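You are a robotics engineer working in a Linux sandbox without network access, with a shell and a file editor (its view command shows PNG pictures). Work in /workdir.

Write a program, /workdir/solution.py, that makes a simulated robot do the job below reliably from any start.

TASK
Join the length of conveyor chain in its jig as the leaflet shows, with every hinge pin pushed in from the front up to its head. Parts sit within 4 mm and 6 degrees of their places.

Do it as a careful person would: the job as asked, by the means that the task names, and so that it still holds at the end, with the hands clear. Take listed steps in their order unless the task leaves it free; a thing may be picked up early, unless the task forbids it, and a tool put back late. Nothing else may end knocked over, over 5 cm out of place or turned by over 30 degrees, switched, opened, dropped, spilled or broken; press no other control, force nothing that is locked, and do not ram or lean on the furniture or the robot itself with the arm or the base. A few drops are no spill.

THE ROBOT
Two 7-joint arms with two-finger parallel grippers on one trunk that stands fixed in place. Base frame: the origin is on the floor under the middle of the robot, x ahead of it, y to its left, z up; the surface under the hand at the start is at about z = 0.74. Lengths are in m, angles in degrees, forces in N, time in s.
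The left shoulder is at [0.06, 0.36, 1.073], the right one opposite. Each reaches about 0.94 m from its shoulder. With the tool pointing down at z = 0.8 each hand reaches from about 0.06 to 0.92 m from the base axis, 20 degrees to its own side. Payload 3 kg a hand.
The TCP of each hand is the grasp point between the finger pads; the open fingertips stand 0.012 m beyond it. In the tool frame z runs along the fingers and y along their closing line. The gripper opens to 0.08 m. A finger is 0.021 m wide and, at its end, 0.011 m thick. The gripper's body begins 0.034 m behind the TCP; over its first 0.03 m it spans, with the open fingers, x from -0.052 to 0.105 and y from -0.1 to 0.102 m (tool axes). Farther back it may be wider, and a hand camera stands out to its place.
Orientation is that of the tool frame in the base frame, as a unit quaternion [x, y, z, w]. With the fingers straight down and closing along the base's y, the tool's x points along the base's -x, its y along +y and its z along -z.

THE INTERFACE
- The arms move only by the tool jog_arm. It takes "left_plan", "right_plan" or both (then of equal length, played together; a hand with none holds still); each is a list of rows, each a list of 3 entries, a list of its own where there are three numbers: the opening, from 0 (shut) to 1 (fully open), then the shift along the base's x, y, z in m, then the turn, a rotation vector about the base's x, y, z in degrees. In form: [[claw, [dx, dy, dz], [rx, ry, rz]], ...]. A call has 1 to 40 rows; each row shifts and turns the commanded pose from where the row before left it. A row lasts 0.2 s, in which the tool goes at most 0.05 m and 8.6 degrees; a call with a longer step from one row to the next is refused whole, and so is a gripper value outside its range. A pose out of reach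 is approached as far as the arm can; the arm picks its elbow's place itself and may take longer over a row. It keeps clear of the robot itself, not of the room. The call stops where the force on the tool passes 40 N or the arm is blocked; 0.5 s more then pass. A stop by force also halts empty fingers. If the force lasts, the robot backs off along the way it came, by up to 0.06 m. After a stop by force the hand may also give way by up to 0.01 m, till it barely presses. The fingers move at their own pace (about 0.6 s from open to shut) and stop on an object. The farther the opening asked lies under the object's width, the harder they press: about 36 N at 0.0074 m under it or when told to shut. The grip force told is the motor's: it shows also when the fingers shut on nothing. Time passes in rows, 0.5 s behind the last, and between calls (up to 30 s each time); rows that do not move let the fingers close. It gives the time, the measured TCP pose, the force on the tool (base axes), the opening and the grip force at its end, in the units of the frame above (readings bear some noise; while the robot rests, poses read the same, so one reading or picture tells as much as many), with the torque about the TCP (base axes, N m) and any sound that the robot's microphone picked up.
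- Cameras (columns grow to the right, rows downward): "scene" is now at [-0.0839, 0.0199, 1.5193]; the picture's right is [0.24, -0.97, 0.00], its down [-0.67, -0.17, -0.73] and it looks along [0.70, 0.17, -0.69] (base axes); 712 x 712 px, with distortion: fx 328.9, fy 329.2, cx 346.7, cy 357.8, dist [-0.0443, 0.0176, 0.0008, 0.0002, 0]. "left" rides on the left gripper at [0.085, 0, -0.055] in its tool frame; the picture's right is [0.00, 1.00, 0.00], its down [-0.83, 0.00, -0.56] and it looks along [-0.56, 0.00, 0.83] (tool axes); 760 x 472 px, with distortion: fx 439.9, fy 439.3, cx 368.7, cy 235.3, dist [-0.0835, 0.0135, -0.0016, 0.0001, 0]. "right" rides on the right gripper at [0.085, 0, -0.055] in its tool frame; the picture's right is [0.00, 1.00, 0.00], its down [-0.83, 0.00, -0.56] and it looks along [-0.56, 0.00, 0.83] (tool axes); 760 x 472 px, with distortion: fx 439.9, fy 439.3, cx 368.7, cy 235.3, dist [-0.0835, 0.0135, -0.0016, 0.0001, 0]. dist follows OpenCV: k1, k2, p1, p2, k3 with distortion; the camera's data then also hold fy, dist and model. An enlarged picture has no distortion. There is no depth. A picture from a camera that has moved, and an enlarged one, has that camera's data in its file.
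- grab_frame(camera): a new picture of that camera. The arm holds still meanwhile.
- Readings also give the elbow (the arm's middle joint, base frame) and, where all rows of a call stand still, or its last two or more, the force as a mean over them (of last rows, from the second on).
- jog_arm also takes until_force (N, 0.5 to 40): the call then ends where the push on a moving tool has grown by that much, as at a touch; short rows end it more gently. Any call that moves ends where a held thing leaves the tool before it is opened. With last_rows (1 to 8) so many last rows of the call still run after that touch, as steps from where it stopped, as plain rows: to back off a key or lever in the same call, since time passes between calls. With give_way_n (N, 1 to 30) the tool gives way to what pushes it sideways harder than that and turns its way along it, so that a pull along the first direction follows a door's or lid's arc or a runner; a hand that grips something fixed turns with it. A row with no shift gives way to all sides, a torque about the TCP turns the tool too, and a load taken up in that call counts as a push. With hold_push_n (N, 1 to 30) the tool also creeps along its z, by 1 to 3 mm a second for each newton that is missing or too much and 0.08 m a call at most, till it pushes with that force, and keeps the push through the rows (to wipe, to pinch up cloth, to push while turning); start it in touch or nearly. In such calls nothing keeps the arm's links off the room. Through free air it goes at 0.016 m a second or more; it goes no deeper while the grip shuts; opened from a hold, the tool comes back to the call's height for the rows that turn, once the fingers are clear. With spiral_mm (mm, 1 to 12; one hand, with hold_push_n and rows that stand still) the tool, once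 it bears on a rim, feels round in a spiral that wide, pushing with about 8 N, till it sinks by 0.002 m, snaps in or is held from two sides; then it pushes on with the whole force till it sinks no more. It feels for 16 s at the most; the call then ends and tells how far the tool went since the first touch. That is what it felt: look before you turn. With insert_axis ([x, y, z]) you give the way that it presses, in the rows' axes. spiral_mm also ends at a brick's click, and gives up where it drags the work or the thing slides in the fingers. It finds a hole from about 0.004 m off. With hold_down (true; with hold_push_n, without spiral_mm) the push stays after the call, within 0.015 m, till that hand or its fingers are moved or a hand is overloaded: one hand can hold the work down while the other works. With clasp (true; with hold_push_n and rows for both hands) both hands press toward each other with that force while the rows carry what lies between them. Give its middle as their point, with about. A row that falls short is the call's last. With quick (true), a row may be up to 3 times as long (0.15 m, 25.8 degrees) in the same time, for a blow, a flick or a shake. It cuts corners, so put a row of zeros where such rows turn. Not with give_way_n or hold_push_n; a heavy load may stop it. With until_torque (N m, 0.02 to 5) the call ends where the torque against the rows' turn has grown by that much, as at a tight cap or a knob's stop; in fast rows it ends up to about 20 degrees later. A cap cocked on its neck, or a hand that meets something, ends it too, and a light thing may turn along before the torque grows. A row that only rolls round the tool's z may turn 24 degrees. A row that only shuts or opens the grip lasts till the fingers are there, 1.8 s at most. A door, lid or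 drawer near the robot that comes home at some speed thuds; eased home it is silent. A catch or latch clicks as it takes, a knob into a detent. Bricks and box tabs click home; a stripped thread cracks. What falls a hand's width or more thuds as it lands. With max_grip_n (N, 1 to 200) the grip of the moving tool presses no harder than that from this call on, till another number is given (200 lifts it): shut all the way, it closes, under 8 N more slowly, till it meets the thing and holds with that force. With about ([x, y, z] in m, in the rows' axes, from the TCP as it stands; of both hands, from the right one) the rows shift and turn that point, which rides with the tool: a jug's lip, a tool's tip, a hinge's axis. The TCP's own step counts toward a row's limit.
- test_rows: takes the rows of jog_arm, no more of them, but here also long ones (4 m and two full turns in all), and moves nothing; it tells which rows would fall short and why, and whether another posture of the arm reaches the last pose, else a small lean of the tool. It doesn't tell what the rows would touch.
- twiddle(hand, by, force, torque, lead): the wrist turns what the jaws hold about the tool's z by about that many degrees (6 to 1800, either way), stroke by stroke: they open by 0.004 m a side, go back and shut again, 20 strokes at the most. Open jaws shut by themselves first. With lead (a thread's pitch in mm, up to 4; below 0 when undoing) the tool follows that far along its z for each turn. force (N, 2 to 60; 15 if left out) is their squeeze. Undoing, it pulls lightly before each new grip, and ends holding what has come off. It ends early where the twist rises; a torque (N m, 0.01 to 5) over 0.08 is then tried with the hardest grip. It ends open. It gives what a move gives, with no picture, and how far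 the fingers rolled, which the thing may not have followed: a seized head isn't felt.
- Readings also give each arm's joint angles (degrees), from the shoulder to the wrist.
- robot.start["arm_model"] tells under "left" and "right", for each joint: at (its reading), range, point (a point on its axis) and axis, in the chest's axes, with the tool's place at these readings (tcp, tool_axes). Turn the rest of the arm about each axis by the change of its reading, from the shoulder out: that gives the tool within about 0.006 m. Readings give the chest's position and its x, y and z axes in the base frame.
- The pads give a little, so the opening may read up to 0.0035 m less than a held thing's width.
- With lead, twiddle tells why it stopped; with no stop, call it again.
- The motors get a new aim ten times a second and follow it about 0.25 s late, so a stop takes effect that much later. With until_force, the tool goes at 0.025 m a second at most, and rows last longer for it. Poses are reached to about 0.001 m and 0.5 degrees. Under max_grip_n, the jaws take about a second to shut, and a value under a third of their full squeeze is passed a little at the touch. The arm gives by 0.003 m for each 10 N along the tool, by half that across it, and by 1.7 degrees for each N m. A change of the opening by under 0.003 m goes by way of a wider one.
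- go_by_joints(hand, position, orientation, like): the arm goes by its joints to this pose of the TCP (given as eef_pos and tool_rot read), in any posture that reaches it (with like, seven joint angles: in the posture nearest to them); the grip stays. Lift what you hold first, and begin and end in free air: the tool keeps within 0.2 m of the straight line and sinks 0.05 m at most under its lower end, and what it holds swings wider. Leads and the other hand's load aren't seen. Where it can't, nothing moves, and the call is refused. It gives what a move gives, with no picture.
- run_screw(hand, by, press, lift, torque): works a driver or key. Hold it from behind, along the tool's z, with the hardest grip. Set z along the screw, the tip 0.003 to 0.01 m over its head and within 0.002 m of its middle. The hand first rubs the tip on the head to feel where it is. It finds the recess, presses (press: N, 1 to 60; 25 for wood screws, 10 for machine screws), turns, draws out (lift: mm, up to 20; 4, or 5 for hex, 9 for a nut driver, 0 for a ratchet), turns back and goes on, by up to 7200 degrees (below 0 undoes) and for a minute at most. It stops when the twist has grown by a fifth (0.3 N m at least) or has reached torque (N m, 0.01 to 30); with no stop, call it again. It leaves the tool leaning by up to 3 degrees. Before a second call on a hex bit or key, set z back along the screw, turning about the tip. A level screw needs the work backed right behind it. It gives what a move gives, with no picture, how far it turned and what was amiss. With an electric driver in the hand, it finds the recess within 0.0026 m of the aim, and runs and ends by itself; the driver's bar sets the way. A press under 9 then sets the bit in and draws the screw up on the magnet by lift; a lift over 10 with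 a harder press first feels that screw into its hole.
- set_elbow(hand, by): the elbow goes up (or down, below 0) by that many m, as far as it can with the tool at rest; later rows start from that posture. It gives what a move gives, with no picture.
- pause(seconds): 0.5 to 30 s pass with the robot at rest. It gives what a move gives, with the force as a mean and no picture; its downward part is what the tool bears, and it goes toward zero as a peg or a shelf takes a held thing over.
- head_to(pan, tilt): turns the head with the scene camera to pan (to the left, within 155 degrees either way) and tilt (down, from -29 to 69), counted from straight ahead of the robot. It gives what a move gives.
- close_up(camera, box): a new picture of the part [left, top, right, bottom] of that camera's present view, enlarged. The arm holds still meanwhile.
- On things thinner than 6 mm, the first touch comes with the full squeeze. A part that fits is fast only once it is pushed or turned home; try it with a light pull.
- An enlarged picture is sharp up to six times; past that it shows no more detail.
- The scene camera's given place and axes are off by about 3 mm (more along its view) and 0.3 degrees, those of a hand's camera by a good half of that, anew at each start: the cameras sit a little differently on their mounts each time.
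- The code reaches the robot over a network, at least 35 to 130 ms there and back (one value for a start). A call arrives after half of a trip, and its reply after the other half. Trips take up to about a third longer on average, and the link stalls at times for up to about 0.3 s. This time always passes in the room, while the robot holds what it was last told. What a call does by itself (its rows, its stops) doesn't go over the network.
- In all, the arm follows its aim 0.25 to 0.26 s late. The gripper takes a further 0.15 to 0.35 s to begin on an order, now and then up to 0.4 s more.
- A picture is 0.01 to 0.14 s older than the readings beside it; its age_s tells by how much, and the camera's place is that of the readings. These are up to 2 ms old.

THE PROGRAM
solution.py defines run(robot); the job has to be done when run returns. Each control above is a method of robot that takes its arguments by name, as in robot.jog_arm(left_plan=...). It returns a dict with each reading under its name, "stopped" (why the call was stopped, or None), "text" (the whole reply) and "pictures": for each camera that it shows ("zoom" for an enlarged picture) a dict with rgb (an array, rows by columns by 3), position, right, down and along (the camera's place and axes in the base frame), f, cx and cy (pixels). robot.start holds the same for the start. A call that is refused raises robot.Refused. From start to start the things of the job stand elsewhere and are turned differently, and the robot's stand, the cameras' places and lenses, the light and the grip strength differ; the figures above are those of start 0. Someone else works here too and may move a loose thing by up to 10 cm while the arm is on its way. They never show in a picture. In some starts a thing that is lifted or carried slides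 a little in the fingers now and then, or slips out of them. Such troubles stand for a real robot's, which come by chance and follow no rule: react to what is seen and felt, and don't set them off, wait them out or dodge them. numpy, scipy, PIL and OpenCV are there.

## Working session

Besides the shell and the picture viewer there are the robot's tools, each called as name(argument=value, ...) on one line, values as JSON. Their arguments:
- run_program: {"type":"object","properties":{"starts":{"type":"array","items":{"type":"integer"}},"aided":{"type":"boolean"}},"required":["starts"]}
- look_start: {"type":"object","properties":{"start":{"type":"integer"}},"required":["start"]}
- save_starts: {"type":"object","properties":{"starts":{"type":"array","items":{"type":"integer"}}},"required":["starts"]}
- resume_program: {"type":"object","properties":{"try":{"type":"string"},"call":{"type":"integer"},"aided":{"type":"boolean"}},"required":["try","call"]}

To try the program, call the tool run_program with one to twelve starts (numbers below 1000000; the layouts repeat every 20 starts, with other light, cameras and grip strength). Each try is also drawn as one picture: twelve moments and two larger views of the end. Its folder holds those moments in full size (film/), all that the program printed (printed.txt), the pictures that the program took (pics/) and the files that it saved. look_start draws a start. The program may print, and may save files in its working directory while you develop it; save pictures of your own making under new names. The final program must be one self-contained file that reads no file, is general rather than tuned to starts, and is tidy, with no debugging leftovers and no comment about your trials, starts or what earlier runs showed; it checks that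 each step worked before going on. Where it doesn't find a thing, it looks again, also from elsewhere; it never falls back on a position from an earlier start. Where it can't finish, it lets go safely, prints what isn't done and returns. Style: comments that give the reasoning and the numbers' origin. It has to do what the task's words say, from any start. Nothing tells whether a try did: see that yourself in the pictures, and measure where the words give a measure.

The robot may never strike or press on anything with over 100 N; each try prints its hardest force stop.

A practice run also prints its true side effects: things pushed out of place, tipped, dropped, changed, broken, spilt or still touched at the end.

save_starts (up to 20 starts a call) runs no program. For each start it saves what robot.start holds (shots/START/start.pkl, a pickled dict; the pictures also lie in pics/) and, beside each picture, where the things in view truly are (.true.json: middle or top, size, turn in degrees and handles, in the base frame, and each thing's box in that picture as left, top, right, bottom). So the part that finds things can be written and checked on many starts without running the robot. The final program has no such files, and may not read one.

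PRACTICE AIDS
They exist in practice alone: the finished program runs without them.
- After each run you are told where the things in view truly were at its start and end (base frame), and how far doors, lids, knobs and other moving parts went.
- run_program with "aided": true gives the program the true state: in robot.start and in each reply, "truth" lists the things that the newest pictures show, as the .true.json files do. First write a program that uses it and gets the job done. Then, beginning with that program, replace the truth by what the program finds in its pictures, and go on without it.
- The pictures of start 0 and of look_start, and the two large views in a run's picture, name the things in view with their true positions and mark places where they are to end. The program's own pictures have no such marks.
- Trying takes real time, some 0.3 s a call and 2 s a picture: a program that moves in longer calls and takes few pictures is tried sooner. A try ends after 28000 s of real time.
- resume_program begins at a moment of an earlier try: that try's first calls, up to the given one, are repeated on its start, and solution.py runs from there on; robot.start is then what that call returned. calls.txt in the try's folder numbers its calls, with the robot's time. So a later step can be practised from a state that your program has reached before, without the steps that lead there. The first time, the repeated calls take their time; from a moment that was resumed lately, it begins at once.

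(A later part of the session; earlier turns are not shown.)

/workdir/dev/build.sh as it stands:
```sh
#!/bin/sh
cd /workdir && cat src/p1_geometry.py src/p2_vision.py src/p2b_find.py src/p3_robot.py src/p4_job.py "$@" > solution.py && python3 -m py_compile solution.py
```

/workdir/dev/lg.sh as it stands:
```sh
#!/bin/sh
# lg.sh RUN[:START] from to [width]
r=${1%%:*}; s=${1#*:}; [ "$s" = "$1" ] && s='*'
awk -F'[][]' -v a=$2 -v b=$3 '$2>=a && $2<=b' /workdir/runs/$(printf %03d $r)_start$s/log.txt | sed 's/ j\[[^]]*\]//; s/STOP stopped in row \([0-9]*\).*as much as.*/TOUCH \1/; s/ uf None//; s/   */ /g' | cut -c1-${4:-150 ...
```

run_program(starts=[112,101,114,115])

```text
start 112: the program ran to its end; ended at 1244 s after 545 calls; force stops 0; side effects: none; picture: runs/030_start112/film.png
truly, at the start (base frame, m): plain link middle [0.485, -0.341, 0.748], turned -6.0 degrees; flight link middle [0.789, -0.342, 0.762], turned 115.0 degrees; plain link middle [0.711, -0.196, 0.748], turned -147.0 degrees; plain link middle [0.79, -0.074, 0.748], turned 101.0 degrees; plain link middle [0.914, -0.307, 0.748], turned 132.0 degrees; flight link middle [0.612, -0.23, 0.762], turned 0.0 degrees; plain link middle [0.701, -0.419, 0.748], turned -163.0 degrees; plain link middle [0.62, -0.498, 0.748], turned 29.0 degrees; hinge pin middle [0.489, -0.645, 0.763], turned -135.0 degrees; hinge pin middle [0.468, -0.667, 0.763], turned -135.0 degrees; hinge pin middle [0.447, -0.687, 0.763], turned -135.0 degrees; hinge pin middle [0.425, -0.709, 0.763], turned -135.0 degrees; hinge pin middle [0.405, -0.729, 0.763], turned -135.0 degrees; hinge pin middle [0.383, -0.751, 0.763], turned -135.0 degrees; hinge pin middle [0.362, -0.772, 0.763], turned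 -135.0 degrees; chain leaflet middle [0.746, -0.631, 0.873], turned -132.0 degrees
truly, at the end (base frame, m): plain link middle [0.62, -0.349, 0.778], turned -135.0 degrees; flight link middle [0.479, -0.491, 0.792], turned -135.0 degrees; plain link middle [0.564, -0.405, 0.778], turned -135.0 degrees; plain link middle [0.535, -0.433, 0.778], turned -135.0 degrees; plain link middle [0.421, -0.547, 0.778], turned -136.0 degrees; flight link middle [0.592, -0.377, 0.792], turned -135.0 degrees; plain link middle [0.45, -0.519, 0.778], turned -135.0 degrees; plain link middle [0.507, -0.462, 0.778], turned -135.0 degrees; hinge pin middle [0.602, -0.36, 0.777], turned 45.0 degrees; hinge pin middle [0.574, -0.387, 0.777], turned -135.0 degrees; hinge pin middle [0.546, -0.416, 0.777], turned -135.0 degrees; hinge pin middle [0.518, -0.445, 0.777], turned -135.0 degrees
drop r [ 48. -95.] [66] pin 1: the right arm stopped: lost
drop r [ 48. -95.] [85] pin 1: the right arm stopped: lost
drop r [ 48. -96.] [115] pin 1: the right arm stopped: lost
[217] pin 3: the hand met something on the way down
[466] pin 7: the hand met something on the way down
links 8 pins 7 t 1238 {'recover': 6, 'survey': 6, 'add_link': 8, 'lay_link': 8, 'add_pin': 12, 'thread_pin': 10, 'put_down': 5, 'press_pin': 9, 'seat_pin': 14, 'set_right': 2}
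The chain is joined and every pin is home.

start 101: the program ran to its end; ended at 1086 s after 490 calls; force stops 0; side effects: none; picture: runs/030_start101/film.png
truly, at the start (base frame, m): plain link middle [0.522, 0.209, 0.748], turned -101.0 degrees; flight link middle [0.649, 0.276, 0.762], turned 83.0 degrees; plain link middle [0.768, 0.372, 0.748], turned -43.0 degrees; plain link middle [0.645, 0.471, 0.748], turned -160.0 degrees; plain link middle [0.54, 0.047, 0.748], turned 39.0 degrees; flight link middle [0.568, 0.332, 0.762], turned 2.0 degrees; plain link middle [0.515, -0.068, 0.748], turned -62.0 degrees; plain link middle [0.743, 0.043, 0.748], turned 126.0 degrees; hinge pin middle [0.752, -0.16, 0.763], turned -90.0 degrees; hinge pin middle [0.752, -0.19, 0.763], turned -90.0 degrees; hinge pin middle [0.752, -0.219, 0.763], turned -90.0 degrees; hinge pin middle [0.752, -0.25, 0.763], turned -90.0 degrees; hinge pin middle [0.752, -0.279, 0.763], turned -90.0 degrees; hinge pin middle [0.752, -0.31, 0.763], turned -90.0 degrees; hinge pin middle [0.752, -0.339, 0.763], turned -90.0 degrees; chain leaflet middle [0.947, -0.025, 0.873], turned -77.0 degrees
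truly, at the end (base frame, m): plain link middle [0.635, 0.022, 0.778], turned -90.0 degrees; flight link middle [0.635, 0.102, 0.792], turned -90.0 degrees; plain link middle [0.635, -0.097, 0.778], turned -90.0 degrees; plain link middle [0.635, -0.017, 0.778], turned -90.0 degrees; plain link middle [0.635, 0.062, 0.778], turned -90.0 degrees; flight link middle [0.635, -0.057, 0.792], turned -90.0 degrees; plain link middle [0.635, 0.141, 0.778], turned -90.0 degrees; plain link middle [0.635, -0.137, 0.778], turned -90.0 degrees; hinge pin middle [0.63, 0.122, 0.777], turned -90.0 degrees; hinge pin middle [0.693, -0.033, 0.744], turned 173.0 degrees; hinge pin middle [0.63, -0.037, 0.777], turned -90.0 degrees; hinge pin middle [0.63, -0.077, 0.777], turned -90.0 degrees
drop r [ 48. -95.] [77] pin 1: the right arm stopped: lost
drop r [ 48. -94.] [96] pin 1: the left arm stopped: lost
drop r [148.  -4.] [176] pin 2: the right arm stopped: lost
[417] pin 7: a part does not lie as it seemed to
[428] pin 7: the part cannot be got at
[438] pin 7: the part cannot be got at
[448] pin 7: the part cannot be got at
[458] pin 7: the part cannot be got at
[468] pin 7: the part cannot be got at
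[478] pin 7: the part cannot be got at
[488] pin 7: the part cannot be got at
links 8 pins 6 t 1079 {'recover': 11, 'survey': 11, 'add_link': 8, 'lay_link': 8, 'add_pin': 17, 'thread_pin': 9, 'press_pin': 6, 'seat_pin': 6, 'search': 8, 'set_right': 1, 'put_down': 1}
Not done: pin 7

start 114: the program ran to its end; ended at 1067 s after 482 calls; force stops 0; side effects: none; picture: runs/030_start114/film.png
truly, at the start (base frame, m): plain link middle [0.471, 0.495, 0.748], turned -176.0 degrees; flight link middle [0.819, 0.371, 0.762], turned -91.0 degrees; plain link middle [0.394, 0.396, 0.748], turned 160.0 degrees; plain link middle [0.422, 0.291, 0.748], turned -62.0 degrees; plain link middle [0.728, 0.195, 0.748], turned -102.0 degrees; flight link middle [0.518, 0.397, 0.762], turned 131.0 degrees; plain link middle [0.711, 0.079, 0.748], turned -11.0 degrees; plain link middle [0.436, 0.2, 0.748], turned -4.0 degrees; hinge pin middle [0.652, -0.111, 0.763], turned -90.0 degrees; hinge pin middle [0.652, -0.141, 0.763], turned -90.0 degrees; hinge pin middle [0.652, -0.169, 0.763], turned -90.0 degrees; hinge pin middle [0.652, -0.201, 0.763], turned -90.0 degrees; hinge pin middle [0.652, -0.229, 0.763], turned -90.0 degrees; hinge pin middle [0.652, -0.261, 0.763], turned -90.0 degrees; hinge pin middle [0.652, -0.289, 0.763], turned -90.0 degrees; chain leaflet middle [0.885, -0.04, 0.873], turned -87.0 degrees
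truly, at the end (base frame, m): plain link middle [0.535, 0.031, 0.778], turned -90.0 degrees; flight link middle [0.535, 0.152, 0.792], turned -90.0 degrees; plain link middle [0.535, -0.049, 0.778], turned -90.0 degrees; plain link middle [0.535, 0.112, 0.778], turned -90.0 degrees; plain link middle [0.535, -0.089, 0.778], turned -90.0 degrees; flight link middle [0.535, -0.009, 0.792], turned -90.0 degrees; plain link middle [0.535, 0.191, 0.778], turned -90.0 degrees; plain link middle [0.535, 0.072, 0.778], turned -89.0 degrees; hinge pin middle [0.53, 0.172, 0.777], turned -90.0 degrees; hinge pin middle [0.53, 0.132, 0.777], turned -90.0 degrees; hinge pin middle [0.529, 0.092, 0.777], turned -89.0 degrees; hinge pin middle [0.53, 0.051, 0.777], turned -89.0 degrees
drop r [ 88. -31.] [128] pin 2: the left arm stopped: lost
drop r [151.  26.] [149] pin 2: the left arm stopped: lost
drop r [168.  59.] [168] pin 2: the left arm stopped: lost
links 8 pins 7 t 1060 {'recover': 4, 'survey': 4, 'add_link': 8, 'lay_link': 8, 'add_pin': 10, 'thread_pin': 9, 'press_pin': 9, 'seat_pin': 14, 'search': 1, 'put_down': 4, 'set_right': 1}
The chain is joined and every pin is home.

start 115: the program ran to its end; ended at 611 s after 268 calls; force stops 0; side effects: none; picture: runs/030_start115/film.png
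truly, at the start (base frame, m): plain link middle [0.82, 0.325, 0.748], turned -81.0 degrees; flight link middle [0.813, 0.021, 0.762], turned -19.0 degrees; plain link middle [0.49, 0.433, 0.748], turned -21.0 degrees; plain link middle [0.768, 0.104, 0.748], turned -85.0 degrees; plain link middle [0.551, 0.292, 0.748], turned -179.0 degrees; flight link middle [0.544, 0.122, 0.762], turned 26.0 degrees; plain link middle [0.519, -0.179, 0.748], turned 51.0 degrees; plain link middle [0.519, -0.003, 0.748], turned 78.0 degrees; hinge pin middle [0.752, -0.11, 0.763], turned -90.0 degrees; hinge pin middle [0.752, -0.14, 0.763], turned -90.0 degrees; hinge pin middle [0.752, -0.169, 0.763], turned -90.0 degrees; hinge pin middle [0.752, -0.2, 0.763], turned -90.0 degrees; hinge pin middle [0.752, -0.229, 0.763], turned -90.0 degrees; hinge pin middle [0.752, -0.26, 0.763], turned -90.0 degrees; hinge pin middle [0.752, -0.289, 0.763], turned -90.0 degrees
truly, at the end (base frame, m): plain link middle [0.82, 0.325, 0.748], turned -81.0 degrees; flight link middle [0.813, 0.021, 0.762], turned -19.0 degrees; plain link middle [0.635, 0.07, 0.778], turned -90.0 degrees; plain link middle [0.768, 0.104, 0.748], turned -85.0 degrees; plain link middle [0.635, 0.111, 0.778], turned -90.0 degrees; flight link middle [0.635, 0.152, 0.792], turned -90.0 degrees; plain link middle [0.635, 0.191, 0.778], turned -90.0 degrees; plain link middle [0.519, -0.003, 0.748], turned 78.0 degrees; hinge pin middle [0.629, 0.171, 0.777], turned -90.0 degrees; hinge pin middle [0.634, 0.136, 0.788], turned -90.0 degrees; hinge pin middle [0.752, -0.169, 0.763], turned -90.0 degrees; hinge pin middle [0.752, -0.2, 0.763], turned -90.0 degrees; hinge pin middle [0.752, -0.229, 0.763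], turned -90.0 degrees; hinge pin middle [0.752, -0.26, 0.763], turned -90.0 degrees; hinge pin middle [0.752, -0.289, 0.763], turned -90.0 degrees
drop r [ 88. -30.] [142] pin 2: the right arm stopped: lost
[164] pin 2: the hand met something on the way down
[182] pin 2: the hand met something on the way down
[200] pin 2: the hand met something on the way down
[215] pin 2: the hand met something on the way down
[230] pin 2: the hand met something on the way down
[248] pin 2: the hand met something on the way down
[266] pin 2: the hand met something on the way down
links 4 pins 1 t 604 {'recover': 8, 'survey': 8, 'add_link': 4, 'lay_link': 4, 'add_pin': 9, 'thread_pin': 2, 'press_pin': 1, 'seat_pin': 1, 'search': 1}
Not done: pin 2, pin 3, link 5, link 6, pin 4, pin 5, link 7, link 8, pin 6, pin 7
```

```bash
cd /workdir && dev/lg.sh 30:112 208 218 170 | grep -E "plan|TOUCH|TROUBLE"; dev/lg.sh 30:112 458 467 170 | grep -E "plan|TOUCH|TROUBLE"; cp -r src dev/src_e35; dev/build.sh; sed -n '/^# The job/,/def survey/p' solution.py | head -150
```

```text
[210] t447 r rows 14 d[ 9.6 -9.7 -0. ] uf 9 -> [ 544.7 -357.7 785.1] F[-0.8 -0.1 -1.1] w0.0 TOUCH 12
[213] plan [ 608. -286. 744.] right cost 15.0 open 14 risk 17.1 reach 146 [ 679. -227.]
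[215] plan [ 607. -286. 744.] right cost 15.0 open 14 risk 16.7 reach 147 [ 679. -227.]
[217] t469 r rows 15 d[ -0. 0. -72.9] uf 4 -> [ 613.3 -276.3 768.9] F[ 0.4 0.2 -0.1] w13.9 TOUCH 15
[217] TROUBLE in add_pin the hand met something on the way down
[459] t1030 r rows 14 d[ 9.6 -9.9 -0. ] uf 9 -> [ 431.6 -470.7 786.6] F[-0.3 0.8 -0.2] w0.0 TOUCH 13
[462] plan [ 609. -286. 744.] right cost 15.0 open 14 risk 27.5 reach 145 [ 644. -227.]
[464] plan [ 607. -286. 744.] right cost 15.0 open 14 risk 26.7 reach 147 [ 644. -227.]
[466] t1064 r rows 15 d[ -0. 0. -73.] uf 4 -> [ 614. -275.3 767.8] F[0.1 0.2 1.7] w13.9 TOUCH 15
[466] TROUBLE in add_pin the hand met something on the way down
# The job
# ------------------------------------------------------------------------------------------------

# The leaflet: the links from left to right, and its steps 2 to 9. Pin i joins links i - 1 and i.
CHAIN = [PLAIN, FLIGHT, PLAIN, PLAIN, PLAIN, FLIGHT, PLAIN, PLAIN]
STEPS = [('link', 0), ('link', 1), ('pin', 1), ('link', 2), ('link', 3), ('pin', 2), ('pin', 3),
         ('link', 4), ('link', 5), ('pin', 4), ('pin', 5), ('link', 6), ('link', 7), ('pin', 6), ('pin', 7)]

TABLE = 740.0       # from the task; the jig gives the exact height
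CRUISE = 85.0       # of fingers and load over the table: 10 mm more than the flights in the jig
PIN_LANE = [box((20, 320), (-150, -56), (0, 50))]     # where the fingers bring the pins in
LINK_LANE = [box((-20, 50), (-40, 40), (0, 40))]      # where they bring a link in, seen from its place
RACK_PINS = -7.0    # the pins' axes in their rack, from the height of the jig's bed
PIN_DROOP = 2.8     # a pin on the table rests on its head and its tip
PINCH = 8.0         # things are held this far beyond the TCP, so that the hand's body clears the flights
DETOUR = 9.0        # the cost of putting a part down and taking it anew; changing arms costs 1.5, a failed try 10


class Grip:
    """A way to hold a part: the tool's pose seen from the part, the opening before, the width held."""

    def __init__(self, point, spin, lean, opening, width, cost, slack=0):
        self.tool = shift(*point) @ turn(z=spin) @ DOWN @ turn(y=lean) @ shift(z=-PINCH)
        self.spot, self.opening, self.cost = point[:2], opening, cost
        self.widths = width - slack - 3.6, width + slack + 1        # the pads give by up to 3.5 mm
        self.rest = np.eye(4)       # how the part stands on the table when the fingers open
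        self.ends = np.eye(4)       # and how it lies after that

    def holds(self, width):
        return self.widths[0] < width < self.widths[1]


@functools.lru_cache(maxsize=None)
def grips(part):
    """The grips that cost less than DETOUR take the part into the jig. The others are for one that is far off or
    hemmed in, which is first put down somewhere handier. Leaning the hand adds 3.5 mm of reach a degree."""
    if part is PIN:     # the head is pinched at the pads' front edge, the shaft points to the camera's side
        found = [Grip((0, -10.5, lean / 10), -90, lean, 17, HEAD_WIDTH, lean / 10) for lean in (0, 12, 22)]
        found += [Grip((0, y, 1 + abs(lean) / 8), spin, lean, 14, SHAFT_WIDTH, 12 + abs(lean) / 10)
                  for y in (14, 30, 46) for spin in (-90, 90) for lean in (0, 15, -15, 30, -30)]
        for grip in found:      # 3 mm high, so that the table doesn't count as in the way; the last bit is felt
            grip.rest = grip.ends = shift(z=HEAD_WIDTH / 2 + 3) @ turn(x=-PIN_DROOP)
        return found
    found = []
    for spin, lean in itertools.product((0, 180), (0, 10, -10, 20, -20, 30, -30, 42)):
        cost = 10 + abs(lean) / 10
        found.append(Grip((0, 0, 11), spin, lean, 68, LINK_WIDTH, cost if lean else 0))
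        found.append(Grip((-11, 0, 11), spin, lean, 64, LINK_WIDTH, cost + 2))        # by the fork
        if part is FLIGHT:
            found.append(Grip((0, 0, 32), spin + 90, lean, 24, 6, cost + 2))            # by the flight
        elif abs(lean) < 25:        # one finger on the tongue's tip, one in the fork, which is 28 mm wide
            found.append(Grip((7.7, 0, 7.5 + abs(lean) / 8), spin + 90, lean, 50, 39.4, cost + 2 + abs(lean) / 5))
        # As a last resort: a link is 73 mm across its corners, so the open hand goes over it at any heading.
        found += [Grip((-4, 0, 11.5), spin + skew, lean, 80, LINK_WIDTH, cost + 12, 20) for skew in range(20, 180, 20)]
    return found


@functools.lru_cache(maxsize=None)
def righting_grips(part):
    """Grips from all round, for a link that has fallen over: by its sides, or by a fork's tip and the shoulder
    behind it. The hand swings it as near upright as it can, and from there it falls onto its feet. A plain link
    does so from up to 90 degrees over its round ends, anything else from 65."""
    holds = [((x, 0, z), spin, 70, LINK_WIDTH) for x in (-21, 3) for z in (4.5, 10.5) for spin in (0, 180)]
    holds += [((-7.75, y, AXIS_Z), spin, 52, 39.3) for y in (-24.5, 24.5) for spin in (90, 270)]
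    found = []
    for (point, spin, opening, width), lean in itertools.product(holds, range(-180, 180, 15)):
        grip = Grip(point, spin, lean, opening, width, 14)
        if gap([(grip.tool, HAND + fingers(opening))], [(np.eye(4), part.solids)]) < 0:
            continue
        for tilt in (0, 25, -25, 50, -50) + (65, -65, 79, -79) * (part is PLAIN and width == LINK_WIDTH):
            T = resting(part, turn(*grip.tool[:3, 1] * tilt))
            lowest = min(apply(T @ grip.tool, solid.points)[:, 2].min() for solid in HAND)
            if (T @ grip.tool)[2, 2] < -0.52 and lowest > -8:
                grip.rest, grip.cost = shift(z=max(0, 7 - lowest)) @ T, grip.cost + abs(tilt) / 10
                found.append(grip)
                break
    # Failing that, a plain link is moved on its back to where the hand has more room.
    for grip in map(copy.copy, grips(part) if part is PLAIN else ()):
        grip.rest = grip.ends = resting(part, turn(x=180))
        grip.tool, grip.cost = inv(grip.rest) @ grip.tool, grip.cost + 35
        found.append(grip)
    return found


def resting(part, T):
    return shift(z=-apply(T, part.points)[:, 2].min()) @ T


def corners(x, y, z=(0,)):
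    return list(itertools.product(x, y, z))


def near(bodies, T, distance):
    return [(P, solids) for P, solids in bodies if apart(P, T) < distance + norm(solids[0].points, axis=1).max()]


class Load:
    """What a hand carries: the thing as it lay, and its pose seen from the tool."""

    def __init__(self, arm, thing, grip, T):
        self.arm, self.thing, self.grip, self.pose = arm, thing, grip, T

    def tool(self, T):
        """Where the tool is when the thing is at T."""
        return T @ inv(self.pose)


class Job:
    def __init__(self, robot):
        self.rig = Rig(robot)
        self.arms = [Arm(self.rig, 'left'), Arm(self.rig, 'right')]
        self.table, self.jig, self.leaflet, self.rack = TABLE, None, None, None
        self.loose = []         # things that lie about
        self.seen = []          # every place where something has lain: the table surely reaches there
        self.chain = []         # poses of the links in the jig, seen from the jig
        self.gaps = {}          # by how much each joint's two holes miss each other along the chain
        self.threaded = set()   # joints with a pin in them
        self.pinned = set()     # joints whose pin is home
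        self.attempts = []      # (arm, grip, place) of each pick that was begun and hasn't worked
        self.carried = None
        self.lost_at = []       # where things went missing
        self.doubted = []       # things that a close look did not bear out

    @property
    def calibrated(self):
        return [arm for arm in self.arms if arm.jig is not None]

    def next_for(self, part):
        """The slot or the joint that such a part goes into next."""
        if part is PIN:
            return min(set(range(1, len(CHAIN))) - self.threaded, default=1)
        return min(len(self.chain), len(CHAIN) - 1)

    # ---- looking ----

    def survey(self):
```

run_program(starts=[1200,1201,1202,1203,1204,1205,1206])

```text
start 1200: the program ran to its end; ended at 901 s after 433 calls; force stops 0; side effects: none; picture: runs/031_start1200/film.png
truly, at the start (base frame, m): plain link middle [0.584, 0.455, 0.748], turned -110.0 degrees; flight link middle [0.479, 0.495, 0.762], turned 163.0 degrees; plain link middle [0.694, 0.4, 0.748], turned 125.0 degrees; plain link middle [0.544, 0.202, 0.748], turned 11.0 degrees; plain link middle [0.522, 0.306, 0.748], turned -142.0 degrees; flight link middle [0.699, 0.508, 0.762], turned -56.0 degrees; plain link middle [0.54, 0.094, 0.748], turned 64.0 degrees; plain link middle [0.74, 0.179, 0.748], turned 95.0 degrees; hinge pin middle [0.752, -0.01, 0.763], turned -90.0 degrees; hinge pin middle [0.752, -0.04, 0.763], turned -90.0 degrees; hinge pin middle [0.752, -0.069, 0.763], turned -90.0 degrees; hinge pin middle [0.752, -0.1, 0.763], turned -90.0 degrees; hinge pin middle [0.752, -0.129, 0.763], turned -90.0 degrees; hinge pin middle [0.752, -0.16, 0.763], turned -90.0 degrees; hinge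 pin middle [0.752, -0.189, 0.763], turned -90.0 degrees
truly, at the end (base frame, m): plain link middle [0.635, 0.17, 0.778], turned -90.0 degrees; flight link middle [0.635, 0.089, 0.792], turned -90.0 degrees; plain link middle [0.635, 0.009, 0.778], turned -90.0 degrees; plain link middle [0.635, 0.21, 0.778], turned -90.0 degrees; plain link middle [0.635, 0.049, 0.778], turned -90.0 degrees; flight link middle [0.635, 0.25, 0.792], turned -89.0 degrees; plain link middle [0.635, 0.291, 0.778], turned -90.0 degrees; plain link middle [0.635, 0.13, 0.778], turned -90.0 degrees; hinge pin middle [0.63, 0.271, 0.777], turned -89.0 degrees; hinge pin middle [0.63, 0.23, 0.777], turned -90.0 degrees; hinge pin middle [0.63, 0.19, 0.777], turned -90.0 degrees; hinge pin middle [0.63, 0.15, 0.777], turned -90.0 degrees; hinge pin middle [0.63, 0.109, 0.777], turned -90.0 degrees
link 8: the left arm stopped: stopped in row 13 (left hand): the held thing left the tool; the commanded pose is now the measured one
The chain is joined and every pin is home.

start 1201: the program ran to its end; ended at 840 s after 407 calls; force stops 0; side effects: none; picture: runs/031_start1201/film.png
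truly, at the start (base frame, m): plain link middle [0.522, 0.209, 0.748], turned -101.0 degrees; flight link middle [0.649, 0.276, 0.762], turned 83.0 degrees; plain link middle [0.768, 0.372, 0.748], turned -43.0 degrees; plain link middle [0.645, 0.471, 0.748], turned -160.0 degrees; plain link middle [0.54, 0.047, 0.748], turned 39.0 degrees; flight link middle [0.568, 0.332, 0.762], turned 2.0 degrees; plain link middle [0.515, -0.068, 0.748], turned -62.0 degrees; plain link middle [0.743, 0.043, 0.748], turned 126.0 degrees; hinge pin middle [0.752, -0.16, 0.763], turned -90.0 degrees; hinge pin middle [0.752, -0.19, 0.763], turned -90.0 degrees; hinge pin middle [0.752, -0.219, 0.763], turned -90.0 degrees; hinge pin middle [0.752, -0.25, 0.763], turned -90.0 degrees; hinge pin middle [0.752, -0.279, 0.763], turned -90.0 degrees; hinge pin middle [0.752, -0.31, 0.763], turned -90.0 degrees; hinge pin middle [0.752, -0.339, 0.763], turned -90.0 degrees
truly, at the end (base frame, m): plain link middle [0.635, 0.063, 0.778], turned -90.0 degrees; flight link middle [0.635, 0.102, 0.792], turned -90.0 degrees; plain link middle [0.636, -0.097, 0.778], turned -90.0 degrees; plain link middle [0.635, -0.018, 0.778], turned -90.0 degrees; plain link middle [0.635, 0.023, 0.778], turned -90.0 degrees; flight link middle [0.635, -0.057, 0.792], turned -90.0 degrees; plain link middle [0.635, 0.142, 0.778], turned -90.0 degrees; plain link middle [0.636, -0.137, 0.778], turned -90.0 degrees; hinge pin middle [0.63, 0.122, 0.777], turned -90.0 degrees; hinge pin middle [0.63, 0.043, 0.777], turned -90.0 degrees; hinge pin middle [0.63, 0.003, 0.777], turned -90.0 degrees; hinge pin middle [0.63, 0.082, 0.777], turned -90.0 degrees
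The chain is joined and every pin is home.

start 1202: the program ran to its end; ended at 782 s after 382 calls; force stops 0; side effects: none; picture: runs/031_start1202/film.png
truly, at the start (base frame, m): plain link middle [0.557, 0.402, 0.748], turned -71.0 degrees; flight link middle [0.518, 0.297, 0.762], turned -123.0 degrees; plain link middle [0.51, 0.511, 0.748], turned 76.0 degrees; plain link middle [0.424, 0.236, 0.748], turned -65.0 degrees; plain link middle [0.742, 0.395, 0.748], turned 39.0 degrees; flight link middle [0.716, 0.197, 0.762], turned -169.0 degrees; plain link middle [0.766, 0.052, 0.748], turned -130.0 degrees; plain link middle [0.461, 0.131, 0.748], turned 143.0 degrees; hinge pin middle [0.702, -0.06, 0.763], turned -90.0 degrees; hinge pin middle [0.702, -0.09, 0.763], turned -90.0 degrees; hinge pin middle [0.702, -0.119, 0.763], turned -90.0 degrees; hinge pin middle [0.702, -0.15, 0.763], turned -90.0 degrees; hinge pin middle [0.702, -0.179, 0.763], turned -90.0 degrees; hinge pin middle [0.702, -0.21, 0.763], turned -90.0 degrees; hinge pin middle [0.702, -0.239, 0.763], turned -90.0 degrees
truly, at the end (base frame, m): plain link middle [0.585, 0.121, 0.778], turned -90.0 degrees; flight link middle [0.585, 0.041, 0.792], turned -90.0 degrees; plain link middle [0.585, 0.001, 0.778], turned -90.0 degrees; plain link middle [0.585, 0.161, 0.778], turned -90.0 degrees; plain link middle [0.585, 0.081, 0.778], turned -90.0 degrees; flight link middle [0.585, 0.201, 0.792], turned -90.0 degrees; plain link middle [0.585, -0.039, 0.778], turned -90.0 degrees; plain link middle [0.585, 0.24, 0.778], turned -90.0 degrees; hinge pin middle [0.58, 0.221, 0.777], turned -90.0 degrees; hinge pin middle [0.58, 0.181, 0.777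], turned -90.0 degrees; hinge pin middle [0.58, 0.141, 0.777], turned -90.0 degrees; hinge pin middle [0.58, 0.101, 0.777], turned -90.0 degrees
The chain is joined and every pin is home.

start 1203: the program ran to its end; ended at 959 s after 456 calls; force stops 0; side effects: none; picture: runs/031_start1203/film.png
truly, at the start (base frame, m): plain link middle [0.782, 0.417, 0.748], turned -104.0 degrees; flight link middle [0.736, 0.018, 0.762], turned -8.0 degrees; plain link middle [0.467, 0.108, 0.748], turned 122.0 degrees; plain link middle [0.594, 0.342, 0.748], turned 46.0 degrees; plain link middle [0.682, 0.153, 0.748], turned 0.0 degrees; flight link middle [0.478, 0.411, 0.762], turned 112.0 degrees; plain link middle [0.465, -0.162, 0.748], turned 106.0 degrees; plain link middle [0.785, 0.112, 0.748], turned 18.0 degrees; hinge pin middle [0.702, -0.16, 0.763], turned -90.0 degrees; hinge pin middle [0.702, -0.19, 0.763], turned -90.0 degrees; hinge pin middle [0.702, -0.219, 0.763], turned -90.0 degrees; hinge pin middle [0.702, -0.25, 0.763], turned -90.0 degrees; hinge pin middle [0.702, -0.279, 0.763], turned -90.0 degrees; hinge pin middle [0.702, -0.31, 0.763], turned -90.0 degrees; hinge pin middle [0.702, -0.339, 0.763], turned -90.0 degrees
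truly, at the end (base frame, m): plain link middle [0.585, -0.018, 0.778], turned -90.0 degrees; flight link middle [0.585, 0.102, 0.792], turned -90.0 degrees; plain link middle [0.586, -0.14, 0.778], turned -90.0 degrees; plain link middle [0.585, 0.023, 0.778], turned -90.0 degrees; plain link middle [0.585, 0.063, 0.778], turned -90.0 degrees; flight link middle [0.585, -0.059, 0.792], turned -90.0 degrees; plain link middle [0.585, 0.142, 0.778], turned -90.0 degrees; plain link middle [0.585, -0.099, 0.778], turned -89.0 degrees; hinge pin middle [0.58, 0.122, 0.777], turned -90.0 degrees; hinge pin middle [0.58, 0.082, 0.777], turned -90.0 degrees; hinge pin middle [0.58, 0.043, 0.777], turned -90.0 degrees; hinge pin middle [0.58, 0.002, 0.777], turned -90.0 degrees
link 3: the left arm stopped: stopped in row 6 (left hand): the held thing left the tool; the commanded pose is now the measured one
link 6: a part does not lie as it seemed to
The chain is joined and every pin is home.

start 1204: the program ran to its end; ended at 863 s after 395 calls; force stops 0; side effects: none; picture: runs/031_start1204/film.png
truly, at the start (base frame, m): plain link middle [0.47, 0.188, 0.748], turned -121.0 degrees; flight link middle [0.688, 0.04, 0.762], turned 173.0 degrees; plain link middle [0.663, 0.35, 0.748], turned -150.0 degrees; plain link middle [0.694, 0.228, 0.748], turned -100.0 degrees; plain link middle [0.484, 0.049, 0.748], turned -156.0 degrees; flight link middle [0.544, 0.277, 0.762], turned 109.0 degrees; plain link middle [0.478, -0.041, 0.748], turned 166.0 degrees; plain link middle [0.686, -0.084, 0.748], turned -99.0 degrees; hinge pin middle [0.702, -0.21, 0.763], turned -90.0 degrees; hinge pin middle [0.702, -0.24, 0.763], turned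 -90.0 degrees; hinge pin middle [0.702, -0.269, 0.763], turned -90.0 degrees; hinge pin middle [0.702, -0.3, 0.763], turned -90.0 degrees; hinge pin middle [0.702, -0.329, 0.763], turned -90.0 degrees; hinge pin middle [0.702, -0.36, 0.763], turned -90.0 degrees; hinge pin middle [0.702, -0.389, 0.763], turned -90.0 degrees
truly, at the end (base frame, m): plain link middle [0.585, -0.029, 0.778], turned -90.0 degrees; flight link middle [0.585, -0.108, 0.792], turned -90.0 degrees; plain link middle [0.586, -0.187, 0.778], turned -90.0 degrees; plain link middle [0.585, -0.147, 0.778], turned -90.0 degrees; plain link middle [0.585, -0.068, 0.778], turned -90.0 degrees; flight link middle [0.585, 0.052, 0.792], turned -90.0 degrees; plain link middle [0.585, 0.092, 0.778], turned -90.0 degrees; plain link middle [0.585, 0.012, 0.778], turned -90.0 degrees; hinge pin middle [0.58, 0.072, 0.777], turned -90.0 degrees; hinge pin middle [0.58, 0.032, 0.777], turned -90.0 degrees; hinge pin middle [0.58, -0.008, 0.777], turned -90.0 degrees; hinge pin middle [0.58, -0.048, 0.777], turned -90.0 degrees
link 2: a part does not lie as it seemed to
link 2: the left arm stopped: stopped in row 12 (left hand): the held thing left the tool; the commanded pose is now the measured one
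The chain is joined and every pin is home.

start 1205: the program ran to its end; ended at 886 s after 418 calls; force stops 0; side effects: none; picture: runs/031_start1205/film.png
truly, at the start (base frame, m): plain link middle [0.484, 0.245, 0.748], turned -145.0 degrees; flight link middle [0.704, 0.067, 0.762], turned -85.0 degrees; plain link middle [0.481, 0.373, 0.748], turned 162.0 degrees; plain link middle [0.831, 0.343, 0.748], turned 72.0 degrees; plain link middle [0.62, 0.354, 0.748], turned 11.0 degrees; flight link middle [0.703, 0.478, 0.762], turned 27.0 degrees; plain link middle [0.449, 0.059, 0.748], turned 76.0 degrees; plain link middle [0.662, 0.164, 0.748], turned -84.0 degrees; hinge pin middle [0.702, -0.11, 0.763], turned -90.0 degrees; hinge pin middle [0.702, -0.14, 0.763], turned -90.0 degrees; hinge pin middle [0.702, -0.169, 0.763], turned -90.0 degrees; hinge pin middle [0.702, -0.2, 0.763], turned -90.0 degrees; hinge pin middle [0.702, -0.229, 0.763], turned -90.0 degrees; hinge pin middle [0.702, -0.26, 0.763], turned -90.0 degrees; hinge pin middle [0.702, -0.289, 0.763], turned -90.0 degrees
truly, at the end (base frame, m): plain link middle [0.585, 0.191, 0.778], turned -90.0 degrees; flight link middle [0.585, -0.009, 0.792], turned -90.0 degrees; plain link middle [0.585, 0.031, 0.778], turned -90.0 degrees; plain link middle [0.585, -0.089, 0.778], turned -90.0 degrees; plain link middle [0.585, 0.11, 0.778], turned -90.0 degrees; flight link middle [0.585, 0.151, 0.792], turned -90.0 degrees; plain link middle [0.585, 0.07, 0.778], turned -90.0 degrees; plain link middle [0.586, -0.049, 0.778], turned -90.0 degrees; hinge pin middle [0.58, 0.171, 0.777], turned -90.0 degrees; hinge pin middle [0.58, 0.09, 0.777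], turned -90.0 degrees; hinge pin middle [0.58, 0.051, 0.777], turned -90.0 degrees; hinge pin middle [0.58, 0.131, 0.777], turned -90.0 degrees
The chain is joined and every pin is home.

start 1206: the program ran to its end; ended at 974 s after 454 calls; force stops 0; side effects: none; picture: runs/031_start1206/film.png
truly, at the start (base frame, m): plain link middle [0.429, 0.083, 0.748], turned -85.0 degrees; flight link middle [0.445, -0.094, 0.762], turned -141.0 degrees; plain link middle [0.688, 0.227, 0.748], turned 109.0 degrees; plain link middle [0.779, 0.189, 0.748], turned 164.0 degrees; plain link middle [0.578, 0.459, 0.748], turned -160.0 degrees; flight link middle [0.568, 0.378, 0.762], turned -4.0 degrees; plain link middle [0.675, 0.032, 0.748], turned 133.0 degrees; plain link middle [0.448, 0.264, 0.748], turned -170.0 degrees; hinge pin middle [0.652, -0.21, 0.763], turned -90.0 degrees; hinge pin middle [0.652, -0.24, 0.763], turned -90.0 degrees; hinge pin middle [0.652, -0.269, 0.763], turned -90.0 degrees; hinge pin middle [0.652, -0.3, 0.763], turned -90.0 degrees; hinge pin middle [0.652, -0.329, 0.763], turned -90.0 degrees; hinge pin middle [0.652, -0.36, 0.763], turned -90.0 degrees; hinge pin middle [0.652, -0.389, 0.763], turned -90.0 degrees; chain leaflet middle [0.883, -0.118, 0.873], turned -79.0 degrees
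truly, at the end (base frame, m): plain link middle [0.535, 0.092, 0.778], turned -90.0 degrees; flight link middle [0.535, 0.052, 0.792], turned -90.0 degrees; plain link middle [0.535, -0.067, 0.778], turned -90.0 degrees; plain link middle [0.535, -0.187, 0.778], turned -90.0 degrees; plain link middle [0.535, -0.027, 0.778], turned -90.0 degrees; flight link middle [0.535, -0.108, 0.792], turned -90.0 degrees; plain link middle [0.536, -0.147, 0.778], turned -90.0 degrees; plain link middle [0.535, 0.013, 0.778], turned -90.0 degrees; hinge pin middle [0.53, 0.072, 0.777], turned -90.0 degrees; hinge pin middle [0.53, 0.032, 0.777], turned -90.0 degrees; hinge pin middle [0.53, -0.007, 0.777], turned -90.0 degrees; hinge pin middle [0.53, -0.047, 0.777], turned -90.0 degrees
The chain is joined and every pin is home.
```

```bash
cd /workdir && ls runs | tail -12 && wc -l solution.py && md5sum solution.py && ls runs/031_start1200 runs/031_start1200/film
```

```text
029_start114
030_start101
030_start112
030_start114
030_start115
031_start1200
031_start1201
031_start1202
031_start1203
031_start1204
031_start1205
031_start1206
1769 solution.py
e6b924d334ddd07b472a22890c6c0c60  solution.py
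runs/031_start1200:
calls.txt
film
film.png
pics
printed.txt
solution.py

runs/031_start1200/film:
00_0s.png
01_40s.png
02_66s.png
03_104s.png
04_154s.png
05_205s.png
06_287s.png
07_361s.png
08_504s.png
09_701s.png
10_782s.png
11_901s.png
```

View /workdir/runs/031_start1200/film.png

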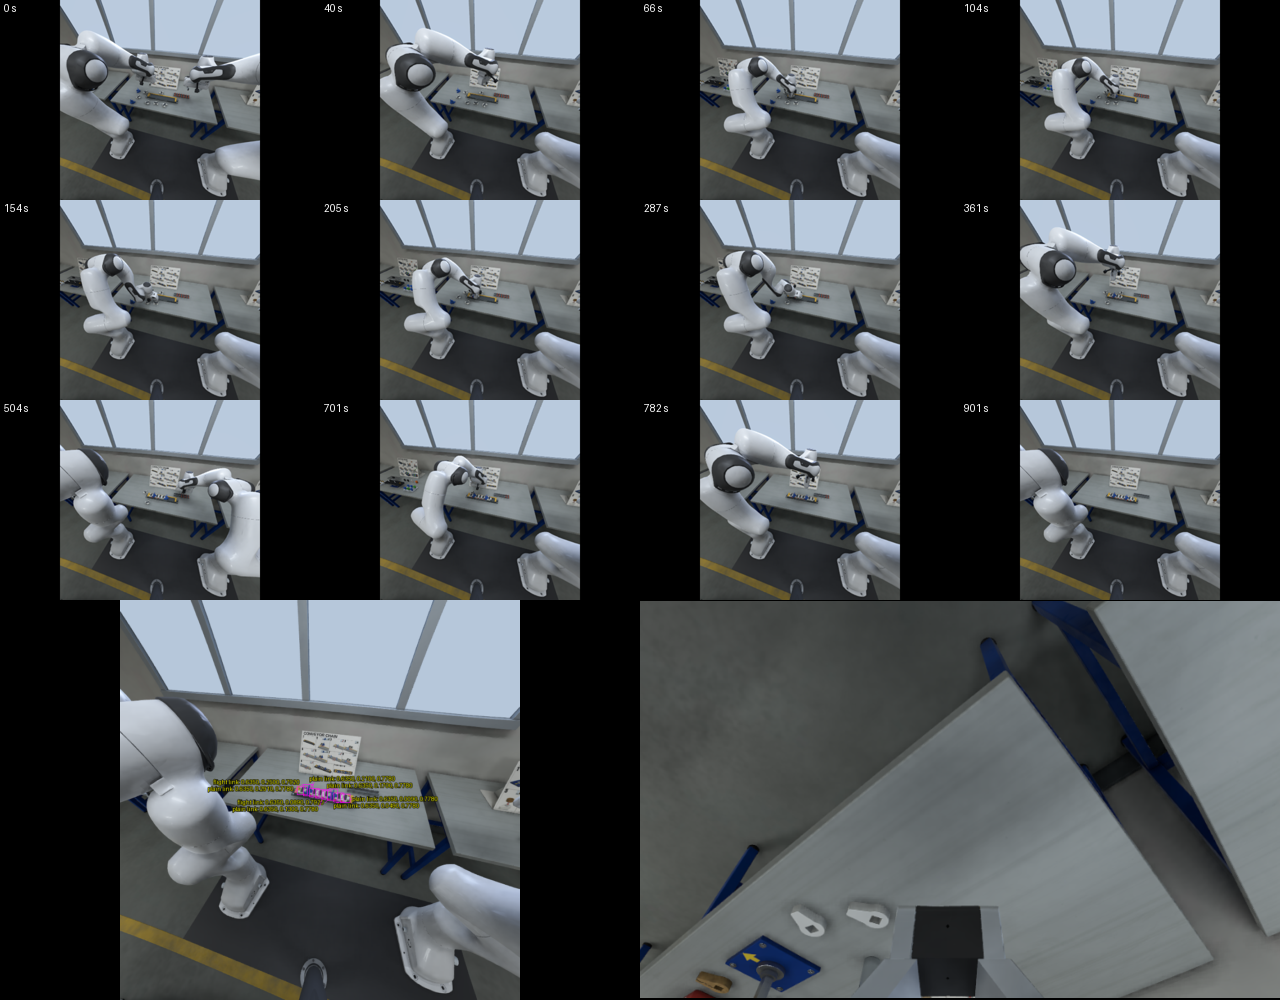

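```bash
cd /workdir && cmp solution.py runs/031_start1200/solution.py && echo same; cat runs/031_start1200/printed.txt; ls runs/031_start1200/pics | tail -12
```

```text
same
link 8: the left arm stopped: stopped in row 13 (left hand): the held thing left the tool; the commanded pose is now the measured one
The chain is joined and every pin is home.
473_zoom.json
473_zoom.png
475_zoom.json
475_zoom.png
477_zoom.json
477_zoom.png
479_zoom.json
479_zoom.png
481_zoom.json
481_zoom.png
483_zoom.json
483_zoom.png
```

```bash
cd /workdir && tail -40 runs/031_start1200/calls.txt | cut -c1-160; grep -n "def " solution.py | sed -n 1,200p | tail -70
```

```text
394 826.0 s jog_arm
395 827.2 s jog_arm
396 829.8 s jog_arm
397 829.9 s close_up
398 834.4 s jog_arm
399 834.5 s close_up
400 835.9 s jog_arm
401 838.8 s jog_arm
402 840.3 s jog_arm
403 841.5 s jog_arm
404 845.0 s jog_arm
405 845.1 s close_up
406 849.7 s jog_arm
407 851.5 s jog_arm
408 852.2 s jog_arm
409 853.0 s jog_arm
410 855.7 s jog_arm
411 862.1 s jog_arm
412 863.3 s jog_arm
413 864.6 s jog_arm
414 865.6 s jog_arm
415 868.7 s jog_arm
416 869.9 s jog_arm
417 872.4 s jog_arm
418 872.5 s close_up
419 872.9 s close_up
420 874.7 s jog_arm
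421 874.7 s close_up
422 880.2 s jog_arm
423 880.2 s close_up
424 884.0 s jog_arm
425 884.0 s close_up
426 885.9 s jog_arm
427 886.0 s close_up
428 889.5 s jog_arm
429 889.6 s close_up
430 892.6 s jog_arm
431 892.7 s close_up
432 897.1 s jog_arm
433 900.7 s go_by_joints
955:    def __init__(self, robot):
971:    def calibrated(self):
974:    def next_for(self, part):
982:    def survey(self):
995:    def locate_jig(self):
1020:    def locate_rack(self):
1034:    def calibrate(self, arm, guess):
1051:        def measured(guess):
1061:    def feel_bed(self, arm, jig):
1075:    def see_jig(self, arm, view, others=()):
1085:    def look_down(self, camera, arms):
1096:    def ground(self, point):
1103:    def lying(self, part):
1106:    def racked(self, thing):
1109:    def flat(self, thing):
1114:    def in_chain(self, thing):
1118:    def note(self, view, jig):
1120:        def on(*grounds):
1123:        def credible(thing):        # clutter matches about 0.3 of an outline, and more of a pin's simple one
1140:    def enter(self, things):
1145:    def missing(self, part):
1150:    def search(self, part):
1172:    def chain_bodies(self, jig):
1175:    def obstacles(self, arm, but=None):
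1180:    def room(self, T, opening, bodies):
1186:    def travel(self, arm, goal):
1199:    def aloft(self, arm, T):
1207:    def before_leaflet(self, T):
1215:    def gate(self, arm, T):
1220:    def park(self, arm):
1232:    def risk(self, arm, thing, grip, T=None, more=()):
1244:    def bother(self, arm, tool):
1248:    def way_in(self, part, grip, n):
1253:    def can_fit(self, arm, part, grip, n, spare=12):
1257:    def hand_for(self, part, n):
1264:    def handy(self, thing, T=None, more=()):
1273:    def free_spot(self, arm, thing, grip):
1290:    def urgency(self, thing, ways):
1302:    def plan(self, things, aside=False):
1329:    def inspect(self, arm, thing, grip):
1347:    def take(self, things, aside=False):
1380:    def see_held(self, view):
1401:    def put_down(self, T):
1414:    def let_go(self):
1418:    def fetch(self, part, lane):
1433:    def add_link(self, slot):
1446:    def bring_link(self, slot):
1459:    def lay_link(self, slot, attempt):
1482:        def where():
1485:        def slide():
1510:    def see_link(self, arm, view, slot, others=()):
1530:    def see_links(self, arm, view, slots, others=()):
1539:    def look_at_joint(self, slot, aside=0):
1547:    def astray(self):
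1559:    def set_right(self):
1581:    def hole(self, jig, joint):
1586:    def add_pin(self, joint):
1596:    def thread_pin(self, joint):
1607:        def tool(depth, across=0.0, up=0.0):
1610:        def depth():
1642:    def press_pin(self, arm, grip, joint, depth, force):
1656:    def seat_pin(self, joint):
1670:    def see_head(self, joint):
1691:    def put_away(self):
1701:    def recover(self, step):
1715:    def undone(self):
1718:    def do(self):
1747:    def leave(self):
1759:def name(step):
1764:def run(robot):
```

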